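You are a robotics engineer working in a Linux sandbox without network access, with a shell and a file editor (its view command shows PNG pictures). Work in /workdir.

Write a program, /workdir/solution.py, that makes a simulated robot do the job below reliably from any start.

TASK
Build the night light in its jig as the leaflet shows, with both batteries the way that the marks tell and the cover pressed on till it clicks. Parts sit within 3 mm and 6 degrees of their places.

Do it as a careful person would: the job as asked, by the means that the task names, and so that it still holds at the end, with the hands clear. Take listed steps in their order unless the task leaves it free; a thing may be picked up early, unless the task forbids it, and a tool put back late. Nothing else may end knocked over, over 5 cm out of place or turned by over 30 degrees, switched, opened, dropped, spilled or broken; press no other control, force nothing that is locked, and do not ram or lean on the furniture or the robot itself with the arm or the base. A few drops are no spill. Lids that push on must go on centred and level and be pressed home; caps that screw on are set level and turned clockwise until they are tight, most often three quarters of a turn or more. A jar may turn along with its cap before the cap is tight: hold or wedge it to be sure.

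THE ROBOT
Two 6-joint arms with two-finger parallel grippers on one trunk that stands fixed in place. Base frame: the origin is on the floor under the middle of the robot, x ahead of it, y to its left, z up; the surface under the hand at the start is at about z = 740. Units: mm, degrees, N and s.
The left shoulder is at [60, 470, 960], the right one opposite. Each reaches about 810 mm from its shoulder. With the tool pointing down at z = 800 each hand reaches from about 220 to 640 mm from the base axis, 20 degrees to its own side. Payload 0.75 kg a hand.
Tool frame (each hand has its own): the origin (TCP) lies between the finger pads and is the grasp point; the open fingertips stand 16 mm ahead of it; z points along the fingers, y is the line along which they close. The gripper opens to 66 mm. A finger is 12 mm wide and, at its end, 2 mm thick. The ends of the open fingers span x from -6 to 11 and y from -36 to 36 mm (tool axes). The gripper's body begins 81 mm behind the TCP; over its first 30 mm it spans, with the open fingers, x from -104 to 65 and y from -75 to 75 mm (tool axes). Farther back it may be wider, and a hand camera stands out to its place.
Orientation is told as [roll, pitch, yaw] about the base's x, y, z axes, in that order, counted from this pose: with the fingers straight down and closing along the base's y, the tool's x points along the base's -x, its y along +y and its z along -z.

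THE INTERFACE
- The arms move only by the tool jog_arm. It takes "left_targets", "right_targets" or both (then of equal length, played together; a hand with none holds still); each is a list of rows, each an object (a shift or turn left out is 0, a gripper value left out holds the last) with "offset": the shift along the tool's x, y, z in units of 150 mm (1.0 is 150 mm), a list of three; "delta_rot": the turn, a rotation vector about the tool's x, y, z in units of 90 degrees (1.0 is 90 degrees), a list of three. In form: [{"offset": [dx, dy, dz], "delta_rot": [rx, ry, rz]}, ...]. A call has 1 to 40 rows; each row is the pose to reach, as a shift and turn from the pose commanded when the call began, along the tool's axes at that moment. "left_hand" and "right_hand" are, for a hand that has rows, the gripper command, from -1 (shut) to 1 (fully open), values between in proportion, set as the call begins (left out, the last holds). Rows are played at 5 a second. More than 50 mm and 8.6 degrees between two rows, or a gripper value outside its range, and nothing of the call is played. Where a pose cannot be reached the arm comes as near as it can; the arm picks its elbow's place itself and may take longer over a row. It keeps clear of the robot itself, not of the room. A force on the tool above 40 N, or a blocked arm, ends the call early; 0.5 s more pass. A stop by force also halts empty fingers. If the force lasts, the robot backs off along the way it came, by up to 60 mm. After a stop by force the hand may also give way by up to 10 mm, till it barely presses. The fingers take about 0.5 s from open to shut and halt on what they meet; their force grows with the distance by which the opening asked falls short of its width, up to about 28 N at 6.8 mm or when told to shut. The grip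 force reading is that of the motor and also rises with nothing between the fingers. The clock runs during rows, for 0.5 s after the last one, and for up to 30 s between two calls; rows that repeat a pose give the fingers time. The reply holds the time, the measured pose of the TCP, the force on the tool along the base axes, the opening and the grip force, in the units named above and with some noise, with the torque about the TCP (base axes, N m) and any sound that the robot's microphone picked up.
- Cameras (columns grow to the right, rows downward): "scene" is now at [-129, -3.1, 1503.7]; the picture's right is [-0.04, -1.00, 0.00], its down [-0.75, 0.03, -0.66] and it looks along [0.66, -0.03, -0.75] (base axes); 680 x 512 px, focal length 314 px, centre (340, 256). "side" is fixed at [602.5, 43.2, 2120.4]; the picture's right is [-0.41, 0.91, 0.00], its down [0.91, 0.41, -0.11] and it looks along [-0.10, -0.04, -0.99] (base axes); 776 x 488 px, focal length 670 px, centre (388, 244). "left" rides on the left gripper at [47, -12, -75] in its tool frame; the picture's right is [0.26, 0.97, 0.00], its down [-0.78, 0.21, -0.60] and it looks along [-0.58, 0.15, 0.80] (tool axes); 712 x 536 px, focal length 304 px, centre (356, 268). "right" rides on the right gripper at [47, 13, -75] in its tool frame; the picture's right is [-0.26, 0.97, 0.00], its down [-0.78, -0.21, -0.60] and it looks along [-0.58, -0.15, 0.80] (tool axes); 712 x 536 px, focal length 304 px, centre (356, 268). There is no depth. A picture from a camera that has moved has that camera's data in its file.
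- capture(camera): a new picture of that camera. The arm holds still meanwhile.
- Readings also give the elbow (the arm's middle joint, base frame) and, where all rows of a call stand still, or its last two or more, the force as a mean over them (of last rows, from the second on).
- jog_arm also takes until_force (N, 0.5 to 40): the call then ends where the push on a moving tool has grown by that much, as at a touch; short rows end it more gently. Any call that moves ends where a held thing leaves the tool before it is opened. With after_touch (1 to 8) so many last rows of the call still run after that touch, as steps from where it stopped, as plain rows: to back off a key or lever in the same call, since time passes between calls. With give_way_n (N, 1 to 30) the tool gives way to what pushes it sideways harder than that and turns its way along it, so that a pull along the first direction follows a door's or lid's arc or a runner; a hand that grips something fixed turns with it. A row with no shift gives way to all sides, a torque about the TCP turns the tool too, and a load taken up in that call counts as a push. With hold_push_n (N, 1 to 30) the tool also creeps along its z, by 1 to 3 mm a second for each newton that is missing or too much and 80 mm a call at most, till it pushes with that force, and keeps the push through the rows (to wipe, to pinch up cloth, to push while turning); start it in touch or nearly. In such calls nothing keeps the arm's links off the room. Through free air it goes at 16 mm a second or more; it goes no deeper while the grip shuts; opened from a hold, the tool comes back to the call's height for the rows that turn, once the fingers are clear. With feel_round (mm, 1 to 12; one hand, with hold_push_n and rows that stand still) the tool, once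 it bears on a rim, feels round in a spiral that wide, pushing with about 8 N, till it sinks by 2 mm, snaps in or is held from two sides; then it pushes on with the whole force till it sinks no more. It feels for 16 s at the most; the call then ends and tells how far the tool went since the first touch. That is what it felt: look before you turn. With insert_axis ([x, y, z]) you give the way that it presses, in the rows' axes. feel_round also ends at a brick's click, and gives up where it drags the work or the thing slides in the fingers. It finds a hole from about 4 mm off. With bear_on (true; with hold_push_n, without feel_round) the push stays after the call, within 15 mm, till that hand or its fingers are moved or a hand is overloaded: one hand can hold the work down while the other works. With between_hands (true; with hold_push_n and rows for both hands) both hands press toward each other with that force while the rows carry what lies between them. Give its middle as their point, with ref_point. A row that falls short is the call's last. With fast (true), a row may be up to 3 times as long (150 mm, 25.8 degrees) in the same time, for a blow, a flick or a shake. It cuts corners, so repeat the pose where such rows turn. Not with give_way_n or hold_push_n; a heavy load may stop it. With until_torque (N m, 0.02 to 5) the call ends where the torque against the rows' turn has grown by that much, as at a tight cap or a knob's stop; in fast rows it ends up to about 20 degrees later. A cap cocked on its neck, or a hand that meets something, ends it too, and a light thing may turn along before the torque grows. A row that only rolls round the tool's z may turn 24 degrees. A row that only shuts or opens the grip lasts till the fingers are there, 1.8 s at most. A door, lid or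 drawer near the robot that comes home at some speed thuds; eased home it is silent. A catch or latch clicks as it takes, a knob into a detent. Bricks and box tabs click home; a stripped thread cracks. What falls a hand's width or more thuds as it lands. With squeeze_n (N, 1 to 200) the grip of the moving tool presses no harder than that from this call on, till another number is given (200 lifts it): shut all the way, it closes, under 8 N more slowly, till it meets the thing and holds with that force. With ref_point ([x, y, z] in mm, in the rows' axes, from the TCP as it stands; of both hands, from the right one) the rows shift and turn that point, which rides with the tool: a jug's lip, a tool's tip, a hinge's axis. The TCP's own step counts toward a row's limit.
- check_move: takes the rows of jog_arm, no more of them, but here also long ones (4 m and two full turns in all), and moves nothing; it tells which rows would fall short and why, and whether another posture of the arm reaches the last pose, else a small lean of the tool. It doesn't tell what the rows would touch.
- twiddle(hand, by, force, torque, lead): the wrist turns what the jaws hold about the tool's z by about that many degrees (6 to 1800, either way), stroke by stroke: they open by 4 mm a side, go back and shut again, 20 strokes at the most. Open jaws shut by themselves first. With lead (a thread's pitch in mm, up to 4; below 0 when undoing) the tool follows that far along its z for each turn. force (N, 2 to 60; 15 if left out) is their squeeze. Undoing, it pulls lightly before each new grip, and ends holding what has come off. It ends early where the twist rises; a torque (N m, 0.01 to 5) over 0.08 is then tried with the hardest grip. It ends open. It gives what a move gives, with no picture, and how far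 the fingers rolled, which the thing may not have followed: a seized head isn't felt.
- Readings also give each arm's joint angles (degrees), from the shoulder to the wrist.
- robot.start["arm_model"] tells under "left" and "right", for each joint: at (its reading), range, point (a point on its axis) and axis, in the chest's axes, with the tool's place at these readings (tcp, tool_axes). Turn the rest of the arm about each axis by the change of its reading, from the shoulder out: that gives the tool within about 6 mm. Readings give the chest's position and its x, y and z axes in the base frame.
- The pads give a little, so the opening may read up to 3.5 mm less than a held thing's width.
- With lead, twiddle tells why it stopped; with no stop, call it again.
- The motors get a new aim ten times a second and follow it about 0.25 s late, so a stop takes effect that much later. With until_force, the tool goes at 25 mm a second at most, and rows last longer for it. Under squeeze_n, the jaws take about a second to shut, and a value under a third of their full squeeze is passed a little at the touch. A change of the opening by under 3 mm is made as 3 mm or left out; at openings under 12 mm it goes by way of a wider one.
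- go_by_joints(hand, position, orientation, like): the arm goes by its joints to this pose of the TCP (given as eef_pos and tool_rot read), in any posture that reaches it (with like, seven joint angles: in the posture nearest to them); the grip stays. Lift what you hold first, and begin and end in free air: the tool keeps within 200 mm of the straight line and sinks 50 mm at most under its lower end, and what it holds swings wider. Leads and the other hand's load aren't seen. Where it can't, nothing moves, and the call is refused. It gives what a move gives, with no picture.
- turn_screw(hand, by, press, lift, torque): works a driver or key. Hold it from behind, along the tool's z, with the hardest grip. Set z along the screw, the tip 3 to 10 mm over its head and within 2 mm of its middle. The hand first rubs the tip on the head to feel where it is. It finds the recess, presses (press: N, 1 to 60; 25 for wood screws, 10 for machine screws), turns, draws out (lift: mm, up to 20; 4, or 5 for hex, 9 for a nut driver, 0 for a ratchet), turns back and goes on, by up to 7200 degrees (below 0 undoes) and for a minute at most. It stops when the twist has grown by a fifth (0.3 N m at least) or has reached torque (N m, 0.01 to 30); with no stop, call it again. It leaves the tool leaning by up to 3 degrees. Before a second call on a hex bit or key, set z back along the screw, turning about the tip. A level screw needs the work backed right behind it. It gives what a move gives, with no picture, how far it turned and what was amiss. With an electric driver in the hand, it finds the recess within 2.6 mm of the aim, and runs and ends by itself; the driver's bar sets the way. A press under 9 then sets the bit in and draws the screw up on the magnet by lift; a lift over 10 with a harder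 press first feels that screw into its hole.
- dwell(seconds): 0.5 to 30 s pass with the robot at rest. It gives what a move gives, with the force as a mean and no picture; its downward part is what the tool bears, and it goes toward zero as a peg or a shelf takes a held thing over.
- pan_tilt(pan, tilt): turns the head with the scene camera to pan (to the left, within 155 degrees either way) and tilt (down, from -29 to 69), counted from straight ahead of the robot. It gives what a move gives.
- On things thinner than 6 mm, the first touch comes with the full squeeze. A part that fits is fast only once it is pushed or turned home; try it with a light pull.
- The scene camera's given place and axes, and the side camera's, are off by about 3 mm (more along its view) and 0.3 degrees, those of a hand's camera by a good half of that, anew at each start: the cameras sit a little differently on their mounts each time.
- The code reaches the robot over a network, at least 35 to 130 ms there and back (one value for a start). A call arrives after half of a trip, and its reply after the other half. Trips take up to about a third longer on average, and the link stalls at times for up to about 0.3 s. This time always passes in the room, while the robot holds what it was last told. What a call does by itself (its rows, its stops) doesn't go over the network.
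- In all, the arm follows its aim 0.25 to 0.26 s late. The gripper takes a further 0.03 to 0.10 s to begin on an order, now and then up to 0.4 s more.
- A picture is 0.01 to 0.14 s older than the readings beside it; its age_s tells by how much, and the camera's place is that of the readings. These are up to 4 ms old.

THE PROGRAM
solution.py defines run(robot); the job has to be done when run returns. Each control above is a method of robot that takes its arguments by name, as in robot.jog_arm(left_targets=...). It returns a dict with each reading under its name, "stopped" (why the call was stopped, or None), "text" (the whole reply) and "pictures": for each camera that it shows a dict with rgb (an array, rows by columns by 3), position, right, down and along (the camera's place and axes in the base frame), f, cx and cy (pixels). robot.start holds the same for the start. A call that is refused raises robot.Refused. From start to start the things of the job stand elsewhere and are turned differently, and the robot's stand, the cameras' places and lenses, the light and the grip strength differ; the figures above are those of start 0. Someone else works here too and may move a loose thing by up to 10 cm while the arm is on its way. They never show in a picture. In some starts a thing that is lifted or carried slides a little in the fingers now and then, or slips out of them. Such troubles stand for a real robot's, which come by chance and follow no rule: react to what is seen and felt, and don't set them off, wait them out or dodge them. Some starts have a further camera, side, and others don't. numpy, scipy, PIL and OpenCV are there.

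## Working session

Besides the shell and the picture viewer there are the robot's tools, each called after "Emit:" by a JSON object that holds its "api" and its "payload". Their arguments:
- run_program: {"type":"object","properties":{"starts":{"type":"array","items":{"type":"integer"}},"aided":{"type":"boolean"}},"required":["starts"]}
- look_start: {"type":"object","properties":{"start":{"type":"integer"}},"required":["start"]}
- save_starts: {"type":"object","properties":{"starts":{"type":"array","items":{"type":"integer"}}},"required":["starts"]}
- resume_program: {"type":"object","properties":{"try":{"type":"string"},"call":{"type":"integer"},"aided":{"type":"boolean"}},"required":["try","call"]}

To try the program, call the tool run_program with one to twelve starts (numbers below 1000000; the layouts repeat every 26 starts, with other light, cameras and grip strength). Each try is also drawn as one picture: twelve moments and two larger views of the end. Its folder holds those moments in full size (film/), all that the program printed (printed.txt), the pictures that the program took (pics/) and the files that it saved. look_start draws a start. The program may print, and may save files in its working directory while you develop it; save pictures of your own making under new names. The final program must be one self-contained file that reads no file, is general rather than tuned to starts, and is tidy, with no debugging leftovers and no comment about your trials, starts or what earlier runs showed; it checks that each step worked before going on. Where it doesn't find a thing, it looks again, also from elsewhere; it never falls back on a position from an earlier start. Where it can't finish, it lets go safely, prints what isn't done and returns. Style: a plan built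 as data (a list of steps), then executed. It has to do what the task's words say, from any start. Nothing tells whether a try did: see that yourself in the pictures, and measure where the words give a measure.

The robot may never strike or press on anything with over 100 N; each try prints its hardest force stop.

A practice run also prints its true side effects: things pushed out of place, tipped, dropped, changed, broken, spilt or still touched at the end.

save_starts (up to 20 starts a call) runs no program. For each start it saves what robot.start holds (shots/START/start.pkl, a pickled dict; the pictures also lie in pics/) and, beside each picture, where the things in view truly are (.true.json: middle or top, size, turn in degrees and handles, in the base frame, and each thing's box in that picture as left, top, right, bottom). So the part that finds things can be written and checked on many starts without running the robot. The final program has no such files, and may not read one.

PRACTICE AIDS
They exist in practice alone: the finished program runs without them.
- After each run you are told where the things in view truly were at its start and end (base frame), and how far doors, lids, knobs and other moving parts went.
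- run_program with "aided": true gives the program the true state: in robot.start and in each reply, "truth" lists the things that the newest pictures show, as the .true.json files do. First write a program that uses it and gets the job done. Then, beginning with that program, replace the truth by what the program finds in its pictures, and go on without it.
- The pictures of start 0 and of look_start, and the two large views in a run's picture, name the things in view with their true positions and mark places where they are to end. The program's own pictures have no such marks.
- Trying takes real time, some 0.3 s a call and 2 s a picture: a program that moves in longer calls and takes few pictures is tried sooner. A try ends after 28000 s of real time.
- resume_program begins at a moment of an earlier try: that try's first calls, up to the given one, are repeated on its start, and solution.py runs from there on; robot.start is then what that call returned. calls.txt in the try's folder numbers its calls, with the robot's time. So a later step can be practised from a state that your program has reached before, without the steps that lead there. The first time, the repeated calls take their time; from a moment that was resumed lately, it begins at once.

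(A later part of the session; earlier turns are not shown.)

```bash
cd /workdir && cat src/e_belief.py src/f_eyes.py
```

```text
# ---------------------------------------------------------------- what is where

JOINT_ERRORS = spread(0.6, 0.7, 1.2, 2.0, 2.0, 4.0)
HAND_PLAY = spread(0.5, 0.5, 0.5, 0.2, 0.2, 0.2)
MOUNT_ERROR = spread(1.5, 1.5, 3.0, 0.2, 0.2, 0.2)
MODEL_ERROR = spread(0.1, 0.1, 0.15, 0.15, 0.1, 0.08)


class Belief:
    """A Kalman filter over a tree of frames, with six numbers to each.

    "left" is that arm, with the errors of its joint readings; "left hand" is the true tool, which has some
    play of its own; "left camera" rides on it. A thing hangs on the base frame or on the hand that holds it.
    """

    def __init__(self, arms):
        self.local, self.parent, self.slot, self.doubt = {}, {}, {}, np.zeros((0, 0))
        self.joints = {side: arms[side].joints for side in SIDES}
        for side in SIDES:
            self.put(side, np.zeros(6), JOINT_ERRORS)
            self.put(f"{side} hand", np.eye(4), HAND_PLAY, side)

    def put(self, name, local, doubt, parent=None):
        if name not in self.slot:
            self.slot[name] = slice(len(self.doubt), len(self.doubt) + 6)
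            self.doubt = np.pad(self.doubt, (0, 6))
        self.local[name], self.parent[name], slot = local, parent, self.slot[name]
        self.doubt[slot] = self.doubt[:, slot] = 0
        self.doubt[slot, slot] = doubt

    def forget(self, name):
        self.local.pop(name, None)

    def hang(self, name, parent, doubt):
        """Lets a thing ride on another frame from now on, where it is."""
        slopes, local = self.slopes(parent, name), self.relative(parent, name)
        shared, slot = slopes @ self.doubt, self.slot[name]
        own = shared @ slopes.T
        self.doubt[slot], self.doubt[:, slot] = shared, shared.T
        self.doubt[slot, slot] = own + doubt
        self.local[name], self.parent[name] = local, parent

    def loosen(self, name, doubt):
        self.doubt[self.slot[name], self.slot[name]] += doubt

    def follow(self, side, joints):
        """Takes new joint readings; the farther the hand went, the less its former play tells."""
        way, angle = apart(tool_at(side, self.joints[side]), tool_at(side, joints))
        kept, hand = np.exp(-way / 120 - angle / 30 - 0.003), f"{side} hand"
        self.joints[side], self.local[hand] = joints, from_twist(kept * to_twist(self.local[hand]))
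        self.doubt[self.slot[hand]] *= kept
        self.doubt[:, self.slot[hand]] *= kept
        self.loosen(hand, (1 - kept ** 2) * HAND_PLAY)

    def pose(self, name):
        if name is None:
            return np.eye(4)
        if name in SIDES:
            return tool_at(name, self.joints[name] + self.local[name])
        return self.pose(self.parent[name]) @ self.local[name]

    def relative(self, viewer, name):
        return inv(self.pose(viewer)) @ self.pose(name)

    def slopes(self, viewer, name):
        """How the pose of a thing, as seen from the viewer, depends on all the numbers."""
        pose, slopes = self.pose(name), np.zeros((6, len(self.doubt)))
        for node, sign in ((name, 1), (viewer, -1)):
            while node is not None:
                slopes[:, self.slot[node]] += sign * (
                    joint_slopes(node, self.joints[node] + self.local[node], pose) if node in SIDES
                    else adjoint(inv(pose) @ self.pose(node)))
                node = self.parent[node]
        return slopes

    def relative_doubt(self, viewer, name):
        slopes = self.slopes(viewer, name)
        return slopes @ self.doubt @ slopes.T

    def tell(self, viewer, name, pose, deviations):
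        """Takes in a pose that is known without a picture."""
        self.learn(viewer, name, SimpleNamespace(pose=pose, knowledge=np.linalg.inv(spread(*deviations)), pull=np.zeros(6)))

    def learn(self, viewer, name, fit):
        """Takes in what a fit has measured."""
        blunt = np.linalg.inv(np.eye(6) + fit.knowledge @ MODEL_ERROR)
        knowledge, pull = blunt @ fit.knowledge, blunt @ fit.pull
        start, change = dict(self.local), np.zeros(len(self.doubt))
        for _ in range(3):
            slopes = self.slopes(viewer, name)
            shared = self.doubt @ slopes.T
            gain = shared @ np.linalg.inv(np.eye(6) + knowledge @ slopes @ shared)
            error = to_twist(inv(self.relative(viewer, name)) @ fit.pose) + slopes @ change
            change = gain @ (knowledge @ error + pull)
            for node, local in start.items():
                step = change[self.slot[node]]
                self.local[node] = local + step if node in SIDES else local @ from_twist(step)
        self.doubt = self.doubt - gain @ knowledge @ shared.T
        self.doubt = (self.doubt + self.doubt.T) / 2


# ---------------------------------------------------------------- looking

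FIXED = spread(9, 9, 0.7, 0.15, 0.15, 3)
IN_RACK = spread(1, 0.6, 0.4, 4, 0.4, 0.6)
IN_HAND = spread(1.5, 0.6, 1.5, 1.5, 3, 1.5)
NUDGED = spread(0.1, 0.1, 0.1, 0.2, 0.2, 0.1)
SLID = spread(6, 2, 6, 3, 10, 3)


def loose_doubt(name):
    return spread(8, 8, 5, 0.1 if name in BATTERIES else 4, 10 if name in BATTERIES else 4, 9)


class Eyes:
    """Takes pictures and keeps the belief in step with them."""

    def __init__(self, arms, belief, kinds):
        self.arms, self.belief, self.kinds = arms, belief, kinds
        self.whites, self.mounts = {}, {}

    def known(self):
        return [name for name in self.kinds if name in self.belief.local]

    def in_hand(self, name):
        return self.belief.parent[name] in ("left hand", "right hand")

    def update(self):
        for side in SIDES:
            self.belief.follow(side, self.arms[side].joints)

    def capture(self, side):
        view = View(self.arms.robot.capture(camera=side)["pictures"][side], self.whites.get(side))
        self.whites[side], arm = view.white, self.arms[side]
        if side not in self.mounts:
            self.mounts[side] = inv(tool_at(side, arm.joints)) @ view.pose
            self.belief.put(f"{side} camera", self.mounts[side], MOUNT_ERROR, f"{side} hand")
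        arm.joints = sharpen(side, arm.joints, view.pose @ inv(self.mounts[side]))
        self.update()
        return view

    def scene(self, camera, side=None, without=()):
        """All that is known, as shapes and poses in the frame of a camera at that pose."""
        shapes = [(ROOM, np.eye(4))]
        shapes += [(self.kinds[name].solids, self.belief.pose(name)) for name in self.known() if name not in without]
        for owner in SIDES:
            if f"{owner} hand" not in without:
                fingers = finger_solids(round(2 * self.arms[owner].gap) / 2)
                shapes.append((fingers + GRIPPER_BODY * (owner != side), self.belief.pose(f"{owner} hand")))
        return [(solids, inv(camera) @ pose) for solids, pose in shapes]

    def fit(self, view, side, name, extra=0):
        camera = f"{side} camera"
        solids = self.kinds[name].solids if name in self.kinds else finger_solids(round(2 * self.arms[side].gap) / 2)
        return Fit(view, solids, self.belief.relative(camera, name),
                   self.belief.relative_doubt(camera, name) + MODEL_ERROR + extra,
                   self.scene(self.belief.pose(camera), side, (name,)))

    def track(self, view, side, name):
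        """Refines a thing's pose. True if it was seen, False if it is missing, None if it is out of sight."""
        camera = f"{side} camera"
        if np.linalg.norm(self.belief.relative(camera, name)[:3, 3]) > 420:
            return None
        movable = name in self.kinds and name not in FIXTURES
        if movable:
            self.belief.loosen(name, NUDGED)
        fit = self.fit(view, side, name)
        if movable and fit.expected >= 12 and (fit.share < 0.7 or fit.surprise > 4):
            wider = loose_doubt(name) if self.belief.parent[name] is None else SLID
            second = self.fit(view, side, name, wider)
            if second.share > max(0.55, fit.share + 0.1 * (fit.surprise <= 4) - 0.05 * (fit.surprise > 4)):
                self.belief.loosen(name, wider)
                fit = second
        if fit.expected < 12:
            return None
        if fit.share < 0.5 or fit.surprise > 6:
            return False
        self.belief.learn(camera, name, fit)
        if movable and self.belief.parent[name] is None:
            self.ground(name)
        return True

    def ground(self, name):
        """Takes in that a loose thing lies flat, where all the ground round it is of one height."""
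        pose, corners = self.belief.pose(name), self.kinds[name].hull[0].corners
        (length, width, _), bottom = corners.max(0) + 5, corners[:, 2].min()
        eye = pose[:3, 3] + 3000 * Z
        rays = unit(apply(pose, grid(np.linspace(-length, length, 15), np.linspace(-width, width, 5), bottom)) - eye)
        others = [(self.kinds[other].hull, self.belief.pose(other)) for other in self.known()
                  if other != name and not self.in_hand(other)]
        heights = eye[2] + cast(others + [(ROOM, np.eye(4))], eye, rays)[0] * rays[:, 2]
        flat = placed(*pose[:2, 3], heights.mean() - bottom, heading(pose))
        if np.ptp(heights) < 1.5 and max(apart(pose, flat)) < 9:
            self.belief.tell(None, name, flat, (99, 99, 0.4, 0.4, 0.4, 99))

    def sample(self, view, side, name, points):
        """Tones at points of a thing; not a number where they are out of the picture or hidden by something else."""
        camera = self.belief.pose(f"{side} camera")
        seen = apply(inv(camera) @ self.belief.pose(name), points)
        depth = cast(self.scene(camera, side, (name,)), np.zeros(3), unit(seen))[0]
        visible = view.inside(view.project(seen)) & (depth > np.linalg.norm(seen, axis=1) - 12)
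        return np.where(visible[:, None], tone(view.colours(view.project(seen))), np.nan)

    def whiter_end(self, view, side, name):
        """Above zero if a battery's white cap is at the end where the belief has it, below if at the other."""
        eye = self.belief.relative(name, f"{side} camera")[:3, 3]
        across = unit(np.cross(X, eye))
        merits = []
        for places in ((12, 15, 18, 21), (-28, -31, -34, -37)):
            axis = grid(places, (0,), 0)
            cap, flanks = (self.sample(view, side, name, np.vstack([axis + offset * across for offset in offsets]))
                           for offsets in ((-4, -2, 0, 2, 4), (-10, 10)))
            cap, flanks = cap[~np.isnan(cap[:, 0])], flanks[~np.isnan(flanks[:, 0])]
            if len(cap) < 6 or len(flanks) < 2:
                return 0.0
            light, *hues = np.median(cap, 0)
            merits.append(light - flanks[:, 0].mean() - 5 * max(np.linalg.norm(hues) - 0.02, 0))
        return merits[0] - merits[1]

    def turn_over(self, name):
        """Swaps the ends of a battery in the belief; its green part stays where it is."""
        self.belief.put(name, self.belief.local[name] @ placed(-16, 0, 0, 180), spread(2, 2, 2, 0.1, 3, 3),
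                        self.belief.parent[name])

    def redness(self, view, side, x):
        """How red the chassis is where a mark at x would be."""
        spots = np.vstack([grid(x + np.arange(-4, 4.1), y + np.arange(-4, 4.1), 18) for y in (-MARK_SIDE, MARK_SIDE)])
        reds = np.sort(np.nan_to_num(self.sample(view, side, "jig", spots)[:, 1]))
        return reds[-12:].mean()

    def look(self, side, *names):
        """Takes a picture and tracks the fixtures and these things; tells which of them it saw."""
        self.view = self.capture(side)
        return {name: self.track(self.view, side, name) for name in dict.fromkeys(FIXTURES + names)
                if name in self.belief.local}

    def hidden(self, view, camera, side, name):
        """The pixels that show the robot or another thing which could be taken for this one."""
        width, height = view.size
        pixels = np.stack(np.meshgrid(np.arange(2, width, 4), np.arange(2, height, 4)), -1).astype(float)
        scene = self.scene(camera, side, (name,) if name in FIXTURES else (name, "tray"))[1:]
        depth = cast(scene, np.zeros(3), view.rays(pixels).reshape(-1, 3))[0].reshape(pixels.shape[:2])
        return cv2.resize(np.isfinite(depth).astype(np.uint8), (width, height), interpolation=cv2.INTER_NEAREST) > 0

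    def survey(self, names):
        """Finds things roughly with the head camera; gives those that it could not find."""
        view = View(self.arms.robot.capture(camera="scene")["pictures"]["scene"])
        self.update()
        missing = []
        for name in names:
            places = hunt(view, view.pose, self.kinds[name], self.hidden(view, view.pose, None, name))
            if not places:
                missing.append(name)
                continue
            self.belief.put(name, places[0][1], FIXED if name in FIXTURES else loose_doubt(name))
            if name == "rack":
                self.sort_panes(view)
        return missing

    def sort_panes(self, view):
        """Tells by their colours which pane stands in which slot of the rack."""
        slots = [self.belief.pose("rack") @ slot for slot in RACK_SLOTS]

        def misfit(name, slot):
            pane = self.kinds[name].solids[0]
            points = grid((-30, -15, 15, 30), (0,), 0) + (0.72 * pane.corners[:, 2].max() - 6) * Z
            tones = tone(view.colours(view.project(apply(inv(view.pose) @ slot, points))))
            return np.minimum(mismatch(tones, pane.paint), 20).sum()

        order = min(permutations(PANES), key=lambda names: sum(map(misfit, names, slots)))
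        for name, slot in zip(order, RACK_SLOTS):
            self.belief.put(name, slot, IN_RACK, "rack")

    def search(self, view, side, name):
        """Looks for a loose thing all over a hand camera's picture."""
        camera = self.belief.pose(f"{side} camera")
        former, best = self.belief.local.get(name), None
        for _, place in hunt(view, camera, self.kinds[name], self.hidden(view, camera, side, name)):
            self.belief.put(name, place, loose_doubt(name))
            fit = self.fit(view, side, name)
            if fit.share > 0.6 and fit.count > 12 and (best is None or fit.count > best[0].count):
                best = fit, place
        if best is None:
            self.belief.local[name] = former
            return False
        self.belief.put(name, best[1], loose_doubt(name))
        self.belief.learn(f"{side} camera", name, best[0])
        return True
```

```bash
cd /workdir && cat src/g_planner.py src/h_hands.py
```

```text
# ---------------------------------------------------------------- planning

LEANS = np.arange(-72, 73, 6)
BERTH, TIGHT = 18.0, -0.5
LIFTS = sorted(product([(0, 0)] + list(product((7, 14, 24), (0, 1))), repeat=2),
               key=lambda pair: sum(angle * (1 + 0.3 * fold) for angle, fold in pair))
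REST_PLACES = [(x, y, yaw) for x in (340, 400) for y in range(-180, 181, 60) for yaw in range(-90, 90, 30)]
RELAY_COST = 5.0
FREE_SIGHT = unit(np.array([-0.27, 0.0, 1.0]))


@dataclass
class Carry:
    """One pick and put: the tool's pose on the part, the fingers' gap before and in the hold, and the stances."""
    cost: float
    side: str
    grip: np.ndarray
    opening: float
    width: float
    pick: np.ndarray
    put: np.ndarray
    rest: np.ndarray = None


def grips_of(kind):
    """Tool poses in the part's frame, with their openings, widths and costs. The fingertips' lowest corner is at the hold."""
    grips = []
    for (along, height, yaw, width, cost), lean, flip in product(kind.holds, LEANS, (0, 180)):
        pose = placed(along, 0, 0, yaw) @ swing(1, lean) @ frame(axes=TOOL_DOWN) @ swing(2, flip) @ frame((-3, 0, -12))
        pose = raised(pose, height - apply(pose, [(-2, 0, 16), (8, 0, 16)])[:, 2].min())
        cost += (lean / 45) ** 2 + max(-pose[2, 0], 0) * 2.5
        grips += [(pose, width + margin, width, cost + extra) for margin, extra in kind.margins]
    return [np.array(column) for column in zip(*grips)]


def release_gap(width):
    return np.clip(width + 7, 13, 66)


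class Planner:
    """Chooses grips, viewpoints and routes. Postures here are true ones: readings plus their errors."""

    def __init__(self, eyes):
        self.eyes, self.arms, self.belief, self.kinds = eyes, eyes.arms, eyes.belief, eyes.kinds
        self.grips = {name: grips_of(kind) for name, kind in self.kinds.items() if kind.holds}
        self.gripper = gripper_points()
        self.skins = {name: skin(self.kinds[name].hull, 8) for name in self.grips}

    def posture(self, side):
        return self.arms[side].joints + self.belief.local[side]

    def strain(self, side, postures):
        return strain(postures - self.belief.local[side])

    def held(self, side):
        return next((name for name in self.eyes.known() if self.belief.parent[name] == f"{side} hand"), None)

    def obstacles(self, without=()):
        names = [name for name in self.eyes.known()
                 if name not in without and name not in (self.held("left"), self.held("right"))]
        return [(ROOM, np.eye(4))] + [(self.kinds[name].hull, self.belief.pose(name)) for name in names]

    def arm_as_obstacle(self, side, posture=None):
        frames, part = links(side, self.posture(side) if posture is None else posture), self.held(side)
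        shapes = [(finger_solids(round(self.arms[side].gap)) + GRIPPER_BODY, frames[6]),
                  ([box(0, 0, 80, 90, -30, FOREARM + 40, "finger")], frames[2])]
        return shapes + ([(self.kinds[part].hull, frames[6] @ self.belief.local[part])] if part else [])

    def clearance(self, side, postures, gap, obstacles, load=None, far=30.0):
        """The least room that the arm, and the points of a load on it, have in each posture, up to far."""
        points, shifts, radii = self.gripper
        if load is not None:
            points, shifts, radii = np.vstack([points, load]), np.vstack([shifts, 0 * load]), np.r_[radii, 0 * load[:, 0]]
        points = points + np.reshape(gap, (-1, 1, 1)) * shifts
        frames = links(side, np.atleast_2d(postures))
        forearm = np.linspace(frames[2][:, :3, 3], frames[3][:, :3, 3], 9, axis=1)
        hand = points @ np.swapaxes(frames[6][:, :3, :3], 1, 2) + frames[6][:, None, :3, 3]
        room = np.full(len(hand), float(far))
        for points, radii in ((hand, radii), (forearm, np.full(9, 48.0))):
            (xs, ys, zs), reach = np.moveaxis(points, -1, 0).copy(), radii.max() + far
            for solids, pose in obstacles:
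                corners = apply(pose, np.vstack([solid.corners for solid in solids]))
                low, high = corners.min(0) - reach, corners.max(0) + reach
                rows, columns = np.nonzero((zs < high[2]) & (zs > low[2]) & (xs < high[0]) & (xs > low[0])
                                           & (ys < high[1]) & (ys > low[1]))
                if len(rows):
                    local = apply(inv(pose), points[rows, columns])
                    np.minimum.at(room, rows, np.min([solid.clearance(local) for solid in solids], 0) - radii[columns])
        return room

    def route(self, side, goal, gap):
        """Postures from here to the goal that keep clear of everything, or None."""
        start, part = self.posture(side), self.held(side)
        load = apply(self.belief.local[part], self.skins[part]) if part else None
        obstacles = self.obstacles() + self.arm_as_obstacle(OTHER[side])
        ends = self.clearance(side, [start, goal], gap, obstacles, load)
        if ends[1] < 0:
            return None
        for lifts in LIFTS:
            tops = [end + angle * np.array([0, -1 - 0.6 * fold, 1.3 * fold, 0, 0.3 * fold, 0])
                    for end, (angle, fold) in zip((start, goal), lifts)]
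            stops = [start, *tops, goal]
            way = np.vstack([between(side, a, b, 24) for a, b in zip(stops, stops[1:]) if np.any(a != b)] or [[goal]])
            tools = tool_at(side, np.vstack([start, way]))
            gone = np.cumsum([sum(apart(a, b) * np.array([1, 2])) for a, b in zip(tools, tools[1:])])
            wanted = np.minimum(BERTH, np.minimum(ends[0] + 0.15 * gone, ends[1] + 0.15 * (gone[-1] - gone)) - 2)
            if np.all(self.clearance(side, way, gap, obstacles, load) >= wanted):
                return way
        return None

    def crowding(self, side, tools, rise, gaps, obstacles):
        """The cost of coming down by rise onto each of these tool poses."""
        room = np.full(len(tools), 60.0)
        for lift in np.unique(np.linspace(0, rise, 3)):
            free = room >= TIGHT
            if free.any():
                postures = joints_for(side, raised(tools[free], lift))
                room[free] = np.minimum(room[free], self.clearance(side, postures, gaps[free], obstacles, far=3))
        return np.where(room < TIGHT, np.inf, np.maximum(3 - room, 0) ** 2 / 2)

    def options(self, side, name, pose, stances, grips):
        """For each stance and grip of a part at a pose: the tool's pose, and its cost apart from crowding."""
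        turns, costs = stances
        tools = pose @ turns[:, None] @ grips
        strains = [self.strain(side, joints_for(side, raised(tools, rise))) for rise in (0, self.kinds[name].headroom)]
        return tools, costs[:, None] + np.maximum(*strains)

    def cheapest(self, side, name, legs, grip_costs, limit=np.inf):
        """The best grip and a stance for each leg; a leg is (tools, costs, gaps, obstacles).

        Crowding is slow to reckon and so is added only where it may change the choice.
        """
        checked = [np.zeros(costs.shape, bool) for _, costs, _, _ in legs]
        while True:
            totals = grip_costs + sum(costs.min(0) for _, costs, _, _ in legs)
            grips = np.argsort(totals)[:40]
            grips = grips[totals[grips] < limit]
            if not len(grips):
                return None
            stances = [np.argmin(costs[:, grips], 0) for _, costs, _, _ in legs]
            waiting = [~done[stance, grips] for done, stance in zip(checked, stances)]
            if not any(wait[0] for wait in waiting):
                return totals[grips[0]], grips[0], [stance[0] for stance in stances]
            for (tools, costs, gaps, obstacles), done, stance, wait in zip(legs, checked, stances, waiting):
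                chosen = stance[wait], grips[wait]
                costs[chosen] += self.crowding(side, tools[chosen], self.kinds[name].headroom, gaps[chosen[1]], obstacles)
                done[chosen] = True

    def carry(self, name, source, target, limit=np.inf):
        """The best way for one hand to take a part from one pose to another."""
        kind, (grips, openings, widths, costs), others = self.kinds[name], self.grips[name], self.obstacles((name,))
        best = None
        for side in SIDES:
            legs = [(*self.options(side, name, source, kind.picks, grips), openings,
                     others + [(kind.hull, source)]),
                    (*self.options(side, name, target, kind.puts, grips), release_gap(widths), others)]
            found = self.cheapest(side, name, legs, costs, best.cost if best else limit)
            if found:
                cost, grip, (pick, put) = found
                best = Carry(cost, side, grips[grip], openings[grip], widths[grip], kind.picks[0][pick], kind.puts[0][put])
        return best

    def rests(self, name):
        """Poses on free parts of the table, near the robot."""
        kind, others = self.kinds[name], self.obstacles((name,))[1:]
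        for (x, y, yaw), end in product(REST_PLACES, (0,) if kind.two_ended else (0, 180)):
            rest = placed(x, y, TABLE_TOP - kind.hull[0].corners[:, 2].min(), yaw + end)
            points = apply(rest, self.skins[name])
            if points[:, 0].min() > 280 and all(solid.clearance(apply(inv(pose), points)).min() > 30
                                                for solids, pose in others for solid in solids):
                yield rest

    def first_carry(self, name, source, target):
        """The carry to make now: to the target, or to a place on the table from which that goes better."""
        best = self.carry(name, source, target)
        limit = (best.cost if best else np.inf) - RELAY_COST
        if name in PANES or limit < 3:
            return best
        kind, (grips, openings, widths, costs), others = self.kinds[name], self.grips[name], self.obstacles((name,))
        ends = {}
        for side, (pose, turns, gaps) in product(SIDES, ((source, kind.picks, openings),
                                                         (target, kind.puts, release_gap(widths)))):
            tools, strains = self.options(side, name, pose, turns, grips)
            usable = np.isfinite(strains.min(0))
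            strains, tools = strains.min(0), tools[strains.argmin(0), np.arange(len(grips))]
            strains[usable] += np.minimum(self.crowding(side, tools[usable], 0, gaps[usable], others), 30)
            ends.setdefault(side, []).append(costs + strains)
        hopes = []
        for rest in self.rests(name):
            here = {side: self.strain(side, joints_for(side, rest @ grips)) for side in SIDES}
            hopes.append((sum(min(np.min(ends[side][leg] + here[side]) for side in SIDES) for leg in (0, 1)), rest))
        for hope, rest in sorted(hopes, key=lambda pair: pair[0])[:8]:
            first = self.carry(name, source, rest, limit) if hope < limit else None
            second = first and self.carry(name, rest, target, limit - first.cost)
            if second:
                best, first.rest, limit = first, rest, first.cost + second.cost - 1
        return best

    def stance(self, side, name, width, target):
        """How to turn the part that the hand holds against its target, so that the arm gets there best."""
        grips, puts = inv(self.belief.local[name])[None], self.kinds[name].puts
        leg = (*self.options(side, name, target, puts, grips), release_gap(np.array([width])), self.obstacles())
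        found = self.cheapest(side, name, [leg], np.zeros(1))
        return puts[0][found[2][0]] if found else None

    def viewpoint(self, side, point, towards, distance, obstacles):
        """A posture whose camera looks at a point from about this distance, about in this direction."""
        mount = self.belief.local[f"{side} camera"][:3, 3]
        azimuth, lean, twist, farther = np.array(list(product(
            range(0, 360, 30), range(0, 81, 16), range(0, 360, 20), (1, 1.2, 1.5, 1.9)))).T
        tools = swing(2, azimuth) @ swing(1, lean) @ swing(2, twist) @ frame(axes=TOOL_DOWN)
        sights = tools[:, :3, :3] @ FREE_SIGHT
        tools[:, :3, 3] = point - distance * farther[:, None] * sights - tools[:, :3, :3] @ mount
        postures = joints_for(side, tools)
        costs = 12 * np.sum((sights - unit(towards)) ** 2, 1) + 6 * (farther - 1) + self.strain(side, postures)
        costs += np.abs(postures - self.posture(side)).max(1) / 60
        best = [index for index in np.argsort(costs)[:600] if np.isfinite(costs[index])]
        for first in range(0, len(best), 40):
            batch = postures[best[first:first + 40]]
            clear = self.clearance(side, batch, 66, obstacles) > BERTH + 6
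            if clear.any():
                return batch[np.argmax(clear)]
        return None


# ---------------------------------------------------------------- moving

SUBSETS = np.array(list(product((False, True), repeat=6)))
STEP_ERROR = np.array([0.02, 0.02, 0.03, 0.13, 0.11, 0.13])
LOOSELY = np.array([1.5, 1.5, 1.5, 1.5, 1.5, 1.5])


class Hands:
    """Moves the hands, and what they hold, to poses in the belief."""

    def __init__(self, planner):
        self.planner, self.eyes, self.arms, self.belief = planner, planner.eyes, planner.arms, planner.belief

    def posture_for(self, side, node, pose):
        """The true posture that brings a frame which rides on the arm to a pose."""
        return joints_for(side, pose @ self.belief.relative(node, side))

    def travel(self, side, posture):
        """Goes through free air, and sends the other arm away if that is in the way."""
        way = self.planner.route(side, posture, self.arms[side].gap)
        if way is None and not self.parked(OTHER[side]):
            self.park(OTHER[side])
            way = self.planner.route(side, posture, self.arms[side].gap)
        if way is None:
            raise Trouble(f"the {side} arm has no free way")
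        self.arms.follow(side, way - self.belief.local[side])
        self.eyes.update()

    def parked(self, side):
        return np.abs(self.arms[side].joints - PARKED).max() < 8

    def park(self, side):
        if not self.parked(side):
            way = self.planner.route(side, PARKED, self.arms[side].gap)
            if way is None:
                self.rise(side, 50)
                way = self.planner.route(side, PARKED, self.arms[side].gap)
            if way is None:
                raise Trouble(f"the {side} arm has no free way back")
            self.arms.follow(side, way - self.belief.local[side])
            self.eyes.update()

    def slide(self, side, node, goal, pace=8.0):
        """Moves a frame along a straight line."""
        start = self.belief.pose(node)
        twist = to_twist(inv(start) @ goal)
        shares = np.linspace(0, 1, int(np.abs(twist * [1, 1, 1, 3, 3, 3]).max() / pace) + 2)[1:]
        postures = self.posture_for(side, node, np.array([start @ from_twist(share * twist) for share in shares]))
        self.arms.follow(side, postures - self.belief.local[side])
        self.eyes.update()

    def rise(self, side, height, pace=8.0):
        self.slide(side, side, raised(self.belief.pose(side), height), pace)

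    def error(self, node, goal):
        return to_twist(inv(self.belief.pose(node)) @ goal)

    def correction(self, side, node, goal, tolerance):
        """The change of the joints that promises the least error; a joint that moves adds an error of its own."""
        slopes = joint_slopes(side, self.planner.posture(side), self.belief.pose(node)) / tolerance[:, None]
        error, arm = self.error(node, goal) / tolerance, self.arms[side]
        best = np.inf, None
        for subset in SUBSETS:
            used = slopes * subset
            change = np.linalg.solve(used.T @ used + np.diag(0.003 * np.sum(slopes ** 2, 0)) * 0.05, used.T @ error)
            doubt = STEP_ERROR + 0.03 * np.abs(change) + 0.1 * FRICTION * (change * arm.drag < 0)
            cost = np.sum((error - used @ change) ** 2) + np.sum((used * doubt) ** 2)
            best = min(best, (cost, change * subset), key=lambda pair: pair[0])
        return best[1]

    def settle(self, side, node, goal, tolerance, rounds=6):
        """Brings a frame within a tolerance of a pose, by the arm's readings; tells whether it got there."""
        for _ in range(rounds):
            change = self.correction(side, node, goal, tolerance)
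            if np.all(np.abs(self.error(node, goal)) < tolerance) or not change.any():
                break
            self.arms.nudge(side, change)
            self.eyes.update()
        return np.all(np.abs(self.error(node, goal)) < tolerance)

    def lower(self, side, node, goal, tolerance, patience=3, step=2.5):
        """Lowers a frame onto a pose in small steps, ever more firmly where it is held up; gives the height left."""
        arm, stalls = self.arms[side], 0
        bias = arm.bias
        while stalls < patience and self.height(node, goal) > 0.2:
            before = self.height(node, goal)
            self.arms.nudge(side, self.correction(side, node, raised(goal, max(before - step, -1.5)), tolerance))
            self.eyes.update()
            stalls = stalls + 1 if before - self.height(node, goal) < 0.5 else 0
        arm.bias = bias
        return self.height(node, goal)

    def height(self, node, goal):
        return self.belief.pose(node)[2, 3] - goal[2, 3]

    def watch(self, side, point, towards, distance, avoid=()):
        """Takes a hand's camera to where it looks at a point; tells whether there is such a place."""
        posture = self.planner.viewpoint(side, point, towards, distance, self.planner.obstacles() + list(avoid))
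        if posture is not None:
            self.travel(side, posture)
        return posture is not None
```

```bash
cd /workdir && cat src/i_builder.py dev.py dev_extra.py; cat sh.sh
```

```text
# ---------------------------------------------------------------- the job

GRASP_TOLERANCE = np.array([1.0, 0.8, 0.8, 2, 2, 1.5])


class Builder:
    def __init__(self, robot):
        self.arms = Arms(robot)
        self.kinds, self.belief = make_kinds(), Belief(self.arms)
        self.eyes = Eyes(self.arms, self.belief, self.kinds)
        self.planner = Planner(self.eyes)
        self.hands = Hands(self.planner)
        self.plus_ends, self.seats = {}, {}

    def clear_view(self):
        for side in sorted(SIDES, key=lambda side: -SIDES[side] * tool_at(side, self.arms[side].joints)[1, 3]):
            self.arms.go(side, PARKED)
        self.arms.take(self.arms.robot.pan_tilt(pan=0, tilt=49))

    def survey(self):
        missing = self.eyes.survey(FIXTURES + ("leaflet", "cover", "light bar") + BATTERIES)
        if missing:
            raise Trouble(f"not found: {missing}")
        poses = sorted((self.belief.pose(name) for name in BATTERIES), key=lambda pose: -pose[1, 3])
        for name, pose in zip(BATTERIES, poses):
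            self.belief.put(name, pose, loose_doubt(name))

    def calibrate(self, side):
        for gap in (44, 66):
            self.arms.grip(side, gap)
            self.eyes.track(self.eyes.capture(side), side, f"{side} hand")
        for towards, distance in (((0.5, -0.6 * SIDES[side], -1), 260), ((0.7, -0.2 * SIDES[side], -0.9), 200)):
            self.hands.watch(side, apply(self.belief.pose("jig"), 18 * Z), np.array(towards), distance)
            self.eyes.look(side)
        for bay in BAYS:
            reds = [self.eyes.redness(self.eyes.view, side, bay + end * MARK_REACH) for end in (-1, 1)]
            print("   reds", reds)
            if abs(reds[1] - reds[0]) > 0.05:
                self.plus_ends[bay] = np.sign(reds[1] - reds[0])
        self.hands.park(side)

    def locate(self, name):
        point = self.belief.pose(name)[:3, 3]
        side = "left" if point[1] > 0 else "right"
        self.hands.watch(side, point, unit((point - SHOULDER * [1, SIDES[side], 1]) * [1, 1, 0]) * 0.3 - Z, 180)
        if not self.eyes.look(side, name)[name]:
            raise Trouble(f"the {name} is not where it was")
        if name in BATTERIES:
            whiter = self.eyes.whiter_end(self.eyes.view, side, name)
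            print("   whiter", whiter)
            if whiter < 0:
                self.eyes.turn_over(name)
                self.eyes.track(self.eyes.view, side, name)

    def pick(self, name, carry):
        side, hand, kind = carry.side, f"{carry.side} hand", self.kinds[name]

        def grasp(rise=0.0):
            return raised(self.belief.pose(name) @ carry.pick @ carry.grip, rise)

        self.arms.grip(side, carry.opening)
        self.hands.travel(side, self.hands.posture_for(side, hand, grasp(kind.headroom)))
        for rise in (kind.headroom - 6, kind.headroom - 12):
            if not self.eyes.look(side, name)[name]:
                raise Trouble(f"the {name} is not where it was")
            self.hands.settle(side, hand, grasp(rise), GRASP_TOLERANCE * [1, 1, 3, 1, 1, 1], 3)
        self.hands.slide(side, hand, grasp(3))
        self.eyes.look(side, name)
        self.hands.settle(side, hand, grasp(), GRASP_TOLERANCE, 3)
        self.arms.grip(side, 0)
        self.eyes.update()
        print("   gap", self.arms[side].gap)
        if not carry.width - 5 < self.arms[side].gap < carry.width + 4:
            raise Trouble(f"the fingers missed the {name}")
        self.belief.hang(name, hand, IN_HAND)
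        self.hands.rise(side, kind.headroom)
        if not self.eyes.look(side, name)[name]:
            raise Trouble(f"the {name} is not in the hand")

    def release(self, side, name, width, parent):
        self.arms.grip(side, release_gap(width))
        self.eyes.update()
        self.belief.hang(name, parent, IN_HAND)
        self.hands.rise(side, self.kinds[name].headroom)

    def lay_down(self, name, carry):
        side, kind = carry.side, self.kinds[name]
        goal = carry.rest @ self.planner.stance(side, name, carry.width, carry.rest)
        self.hands.travel(side, self.hands.posture_for(side, name, raised(goal, kind.headroom)))
        self.hands.slide(side, name, raised(goal, 5))
        self.hands.lower(side, name, raised(goal, -1), LOOSELY, 2)
        self.release(side, name, carry.width, None)

    def insert(self, name, carry, base, seat):
        side, other, kind = carry.side, OTHER[carry.side], self.kinds[name]
        stance = self.planner.stance(side, name, carry.width, self.belief.pose(base) @ seat)
        tolerance = np.array(kind.tolerance)

        def goal(rise=0.0):
            return raised(self.belief.pose(base) @ seat @ stance, rise)

        def look():
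            for viewer in (side, other):
                self.eyes.look(viewer, base, name)
            print("   error", self.hands.error(name, goal()))

        self.hands.travel(side, self.hands.posture_for(side, name, goal(kind.headroom)))
        avoid = [shape for rise in (0, kind.headroom)
                 for shape in self.planner.arm_as_obstacle(side, self.hands.posture_for(side, name, goal(rise)))]
        self.arms.grip(other, 66)
        self.hands.watch(other, goal(kind.entry)[:3, 3], np.array([0.35, SIDES[side], -0.75]), 200, avoid)
        look()
        self.hands.slide(side, name, goal(kind.entry + 12))
        for rise in (8, 5, 3):
            self.hands.settle(side, name, goal(kind.entry + rise), tolerance * [1, 1, 2.5, 1, 1, 1], 4)
            look()
        self.arms.push(side, 3, 3)
        look()
        self.arms.push(side, 12, 2, feel_round=4)
        look()
        if name == "cover":
            self.arms.push(side, 25, 4)
            look()
        self.arms.relax(side)
        look()
        self.release(side, name, carry.width, base)
        look()

    def seat(self, name, base, seat):
        if name in BATTERIES:
            seat = seat @ swing(2, 0 if self.plus_ends[seat[0, 3]] > 0 else 180)
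        while True:
            self.locate(name)
            carry = self.planner.first_carry(name, self.belief.pose(name), self.belief.pose(base) @ seat)
            self.pick(name, carry)
            if carry.rest is None:
                return self.insert(name, carry, base, seat)
            self.lay_down(name, carry)


PLAN = [("clear_view",), ("survey",), ("calibrate", "left"), ("calibrate", "right")]
PLAN += [("seat", name, "jig", placed(bay, 0, 25)) for name, bay in zip(BATTERIES, BAYS)]
PLAN += [("seat", "light bar", "jig", placed(0, 0, 33)), ("seat", "cover", "jig", placed(0, 0, 12))]
PLAN += [("seat", name, "cover", placed(0, y, 42.4 - TAB_DEPTH)) for name, y in zip(PANES, (-12, 0, 12))]


def run(robot):
    builder = Builder(robot)
    for action, *details in PLAN:
        getattr(builder, action)(*details)
import pickle,time,copy,traceback,os
np.set_printoptions(precision=2,suppress=True,linewidth=220)
G=dict(n=0,looks=[],truth=None,calls=[],b=None,pic=0)
class Spy:
    def __init__(s,r): s.r=r;s.start=r.start;s.Refused=r.Refused
    def __getattr__(s,k):
        f=getattr(s.r,k)
        def g(**kw):
            o=f(**kw);G['n']+=1
            if o.get('truth'): G['truth']=o['truth']
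            if k=='capture': G['picture']=o['pictures'][kw['camera']];G['pic']+=1
            else:
                head=o['text'].split('t: ')[0].strip().replace('\n',' ')
                G['calls'].append((G['n'],k,{a:b for a,b in kw.items() if 'targets' not in a},{a:b for a,b in o.items() if a!='pictures'}))
                if o.get('stopped') or o.get('heard') or 'short' in o['text'] or DEV.get('text'): print('   #%d'%G['n'],k,o.get('stopped'),'|',head[:400],'|',o.get('heard'))
            return o
        return g
def snap(b):
    return dict(belief=copy.deepcopy(b.belief),arms=copy.deepcopy(b.arms.arms),whites=dict(b.eyes.whites),mounts=dict(b.eyes.mounts),
                extra=copy.deepcopy({k:v for k,v in b.__dict__.items() if k not in('arms','kinds','belief','eyes','planner','hands')}))
def true_of(name,pose):
    best=None
    for t in G['truth'] or []:
        if t['name'].split()[-1]==name.split()[-1] and ('pane' not in name or t['name']==name) or (name=='jig' and 'chassis' in t['name']):
            c=apply(pose,[0,0,{'cover':21.2,'light bar':3.5,'meadow pane':30,'mountain pane':49,'sun pane':68,'jig':24}.get(name,0)]);d=c-t['centre']
            if best is None or np.linalg.norm(d)<np.linalg.norm(best[0]): best=d,(heading(pose)-t['yaw']+90)%180-90
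    return '' if best is None else 'vs truth %s %.1f'%(np.round(best[0],1),best[1])
def wrap(cls,name,after=None,before=None):
    f=getattr(cls,name)
    def g(self,*a,**k):
        x=before(self,*a,**k) if before else None
        r=f(self,*a,**k)
        if after: after(self,r,x,*a,**k)
        return r
    setattr(cls,name,g)
def on_capture(s,view,x,side):
    G['looks'].append(dict(n=G['n'],side=side,pic=G['picture'],before=snap(G['b']),truth=G['truth'],tracked=[]))
    print(' look %d (#%d) %s'%(len(G['looks'])-1,G['n'],side))
def on_track(s,r,x,view,side,name,*a,**k):
    if r is None: return
    f=G['fit'];G['looks'][-1]['tracked'].append(name);G['looks'][-1]['after']=snap(G['b'])
    if name in FIXTURES and r and not DEV.get('all'): return
    print('    %s %s share %.2f of %.0f surprise %.1f moved %s'%(name,r,f.share,f.expected,f.surprise,np.round(to_twist(inv(x)@s.belief.relative(side+' camera',name)),1)),true_of(name,s.belief.pose(name)) if name in s.kinds else '')
def on_survey(s,r,x,names,*a):
    G['looks'].append(dict(n=G['n'],side='scene',pic=G['picture'],before=x,after=snap(G['b']),truth=G['truth'],tracked=list(names)))
    print(' look %d survey missing'%(len(G['looks'])-1),r)
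    for n in names:
        if n in s.belief.local: P=s.belief.pose(n);print('    ',n,np.round(P[:3,3]),round(heading(P)),true_of(n,P))
def on_nudge(s,r,x,side,change,**k):
    G.setdefault('nudges',[]).append((G['n'],side,x,change,s[side].joints.copy(),joints_for(side,s[side].aim)))
    if DEV.get('nudge'): print('      nudge',change,'->',s[side].joints-x)
wrap(Eyes,'capture',on_capture)
wrap(Eyes,'fit',lambda s,r,*a,**k:G.update(fit=r))
wrap(Eyes,'track',on_track,lambda s,view,side,name,*a,**k:s.belief.relative(side+' camera',name))
wrap(Eyes,'survey',on_survey,lambda *a:snap(G['b']))
wrap(Arms,'nudge',on_nudge,lambda s,side,*a,**k:s[side].joints.copy())
wrap(Hands,'settle',lambda s,r,x,side,node,goal,*a,**k:print('   settle',node,r,'in',G['n']-x,'err',s.error(node,goal)),lambda *a,**k:G['n'])
wrap(Hands,'travel',lambda s,r,x,side,posture:print('   travel #%d'%G['n'],side,np.round(s.belief.pose(side)[:3,3]),'q',np.round(posture),'short',posture-s.planner.posture(side)))
def tell(c):
    if c is None: return 'NONE'
    g=c.grip;tip=apply(g,[3,0,16])
    return '%s w%.0f/%.0f cost %.1f along %.0f z %.0f lean %.0f cam %s roll %.0f/%.0f %s'%(c.side,c.width,c.opening,c.cost,tip[0],tip[2],np.degrees(np.arctan2(g[0,2]+g[1,2],-g[2,2])),'up' if g[2,0]>=0 else 'down',np.degrees(np.arcsin(c.pick[2,1])),np.degrees(np.arcsin(c.put[2,1])),'' if c.rest is None else 'REST %s %.0f'%(c.rest[:2,3],heading(c.rest)))
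wrap(Planner,'first_carry',lambda s,r,x,name,*a:print('   plan',name,tell(r),'(%.0f s)'%(time.time()-x)),lambda *a:time.time())
_init=Builder.__init__
def init(s,robot): G['b']=s;_init(s,robot)
Builder.__init__=init
_Trouble_init=Trouble.__init__
def trouble(s,*a): print('   TROUBLE #%d'%G['n'],*a);_Trouble_init(s,*a)
Trouble.__init__=trouble
if os.path.exists('/workdir/dev_extra.py'): exec(open('/workdir/dev_extra.py').read())
_run=run
def resumed(robot):
    name,index=DEV['resume']
    l=pickle.load(open('/workdir/runs/%s/log.pkl'%name,'rb'))['looks'][index];st=l.get('after') or l['before']
    G['n']=l['n'];take=Arms.take;Arms.take=lambda s,r:[setattr(a,'joints',PARKED) for a in s.arms.values()]
    b=Builder(robot);Arms.take=take
    for s,d in st['arms'].items(): b.arms[s].__dict__.update(d)
    b.belief.__dict__=st['belief'];b.eyes.whites=st['whites'];b.eyes.mounts=st['mounts'];b.__dict__.update(st.get('extra',{}))
    print('resumed at call',G['n'])
    if DEV.get('exp'):
        exec(open('/workdir/exp.py').read(),globals());globals()[DEV['exp']](b)
    else:
        for action,*details in PLAN[DEV['step']:]: getattr(b,action)(*details)
def run(robot):
    t0=time.time()
    try: (resumed if 'resume' in DEV else _run)(Spy(robot))
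    except Exception: print(traceback.format_exc())
    finally:
        b=G['b']
        for side in SIDES: print(side,'offsets',b.belief.local[side],'mount',to_twist(inv(b.eyes.mounts[side])@b.belief.local[side+' camera']) if side in b.eyes.mounts else '')
        print('calls',G['n'],'pictures',G['pic'],'real %.0f cpu %.0f'%(time.time()-t0,time.process_time()))
        for l in G['looks']:
            l['pic']=dict(l['pic']);l['pic']['rgb']=cv2.imencode('.png',l['pic']['rgb'])[1]
            for k in('before','after'):
                if k in l: l[k]=dict(l[k],belief=l[k]['belief'].__dict__,arms={a:v.__dict__ for a,v in l[k]['arms'].items()})
        pickle.dump({k:G.get(k) for k in('looks','calls','nudges')},open('log.pkl','wb'))
if DEV.get('until'): del PLAN[DEV['until']:]
if DEV.get('skip'): PLAN[:]=[p for i,p in enumerate(PLAN) if i not in DEV['skip']]
for _n in ('seat','pick','insert','lay_down','release','press','locate'):
    if hasattr(Builder,_n): wrap(Builder,_n,None,lambda s,*a,_n=_n,**k:print('==' if _n in('seat','press') else ' -',_n,a[0] if a else '','#%d'%G['n']))
def _say(s,r,x,side,*a,**k):
    o=s.reply;print('   push/relax',a,k,'moved',tool_at(side,s[side].joints)[:3,3]-x,'F',o[side+'_ft_force'],'|',' '.join(l for l in o['text'].split('\n') if not l.startswith(('left','right','t:','chest','head'))))
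for _n in ('push','relax'): wrap(Arms,_n,_say,lambda s,side,*a,**k:tool_at(side,s[side].joints)[:3,3])
#!/bin/bash
grep -v -e '^ look' -e 'hand True' -e '^$' runs/$1*/printed.txt | grep -v -E "True share" | cut -c1-${2:-260}
```

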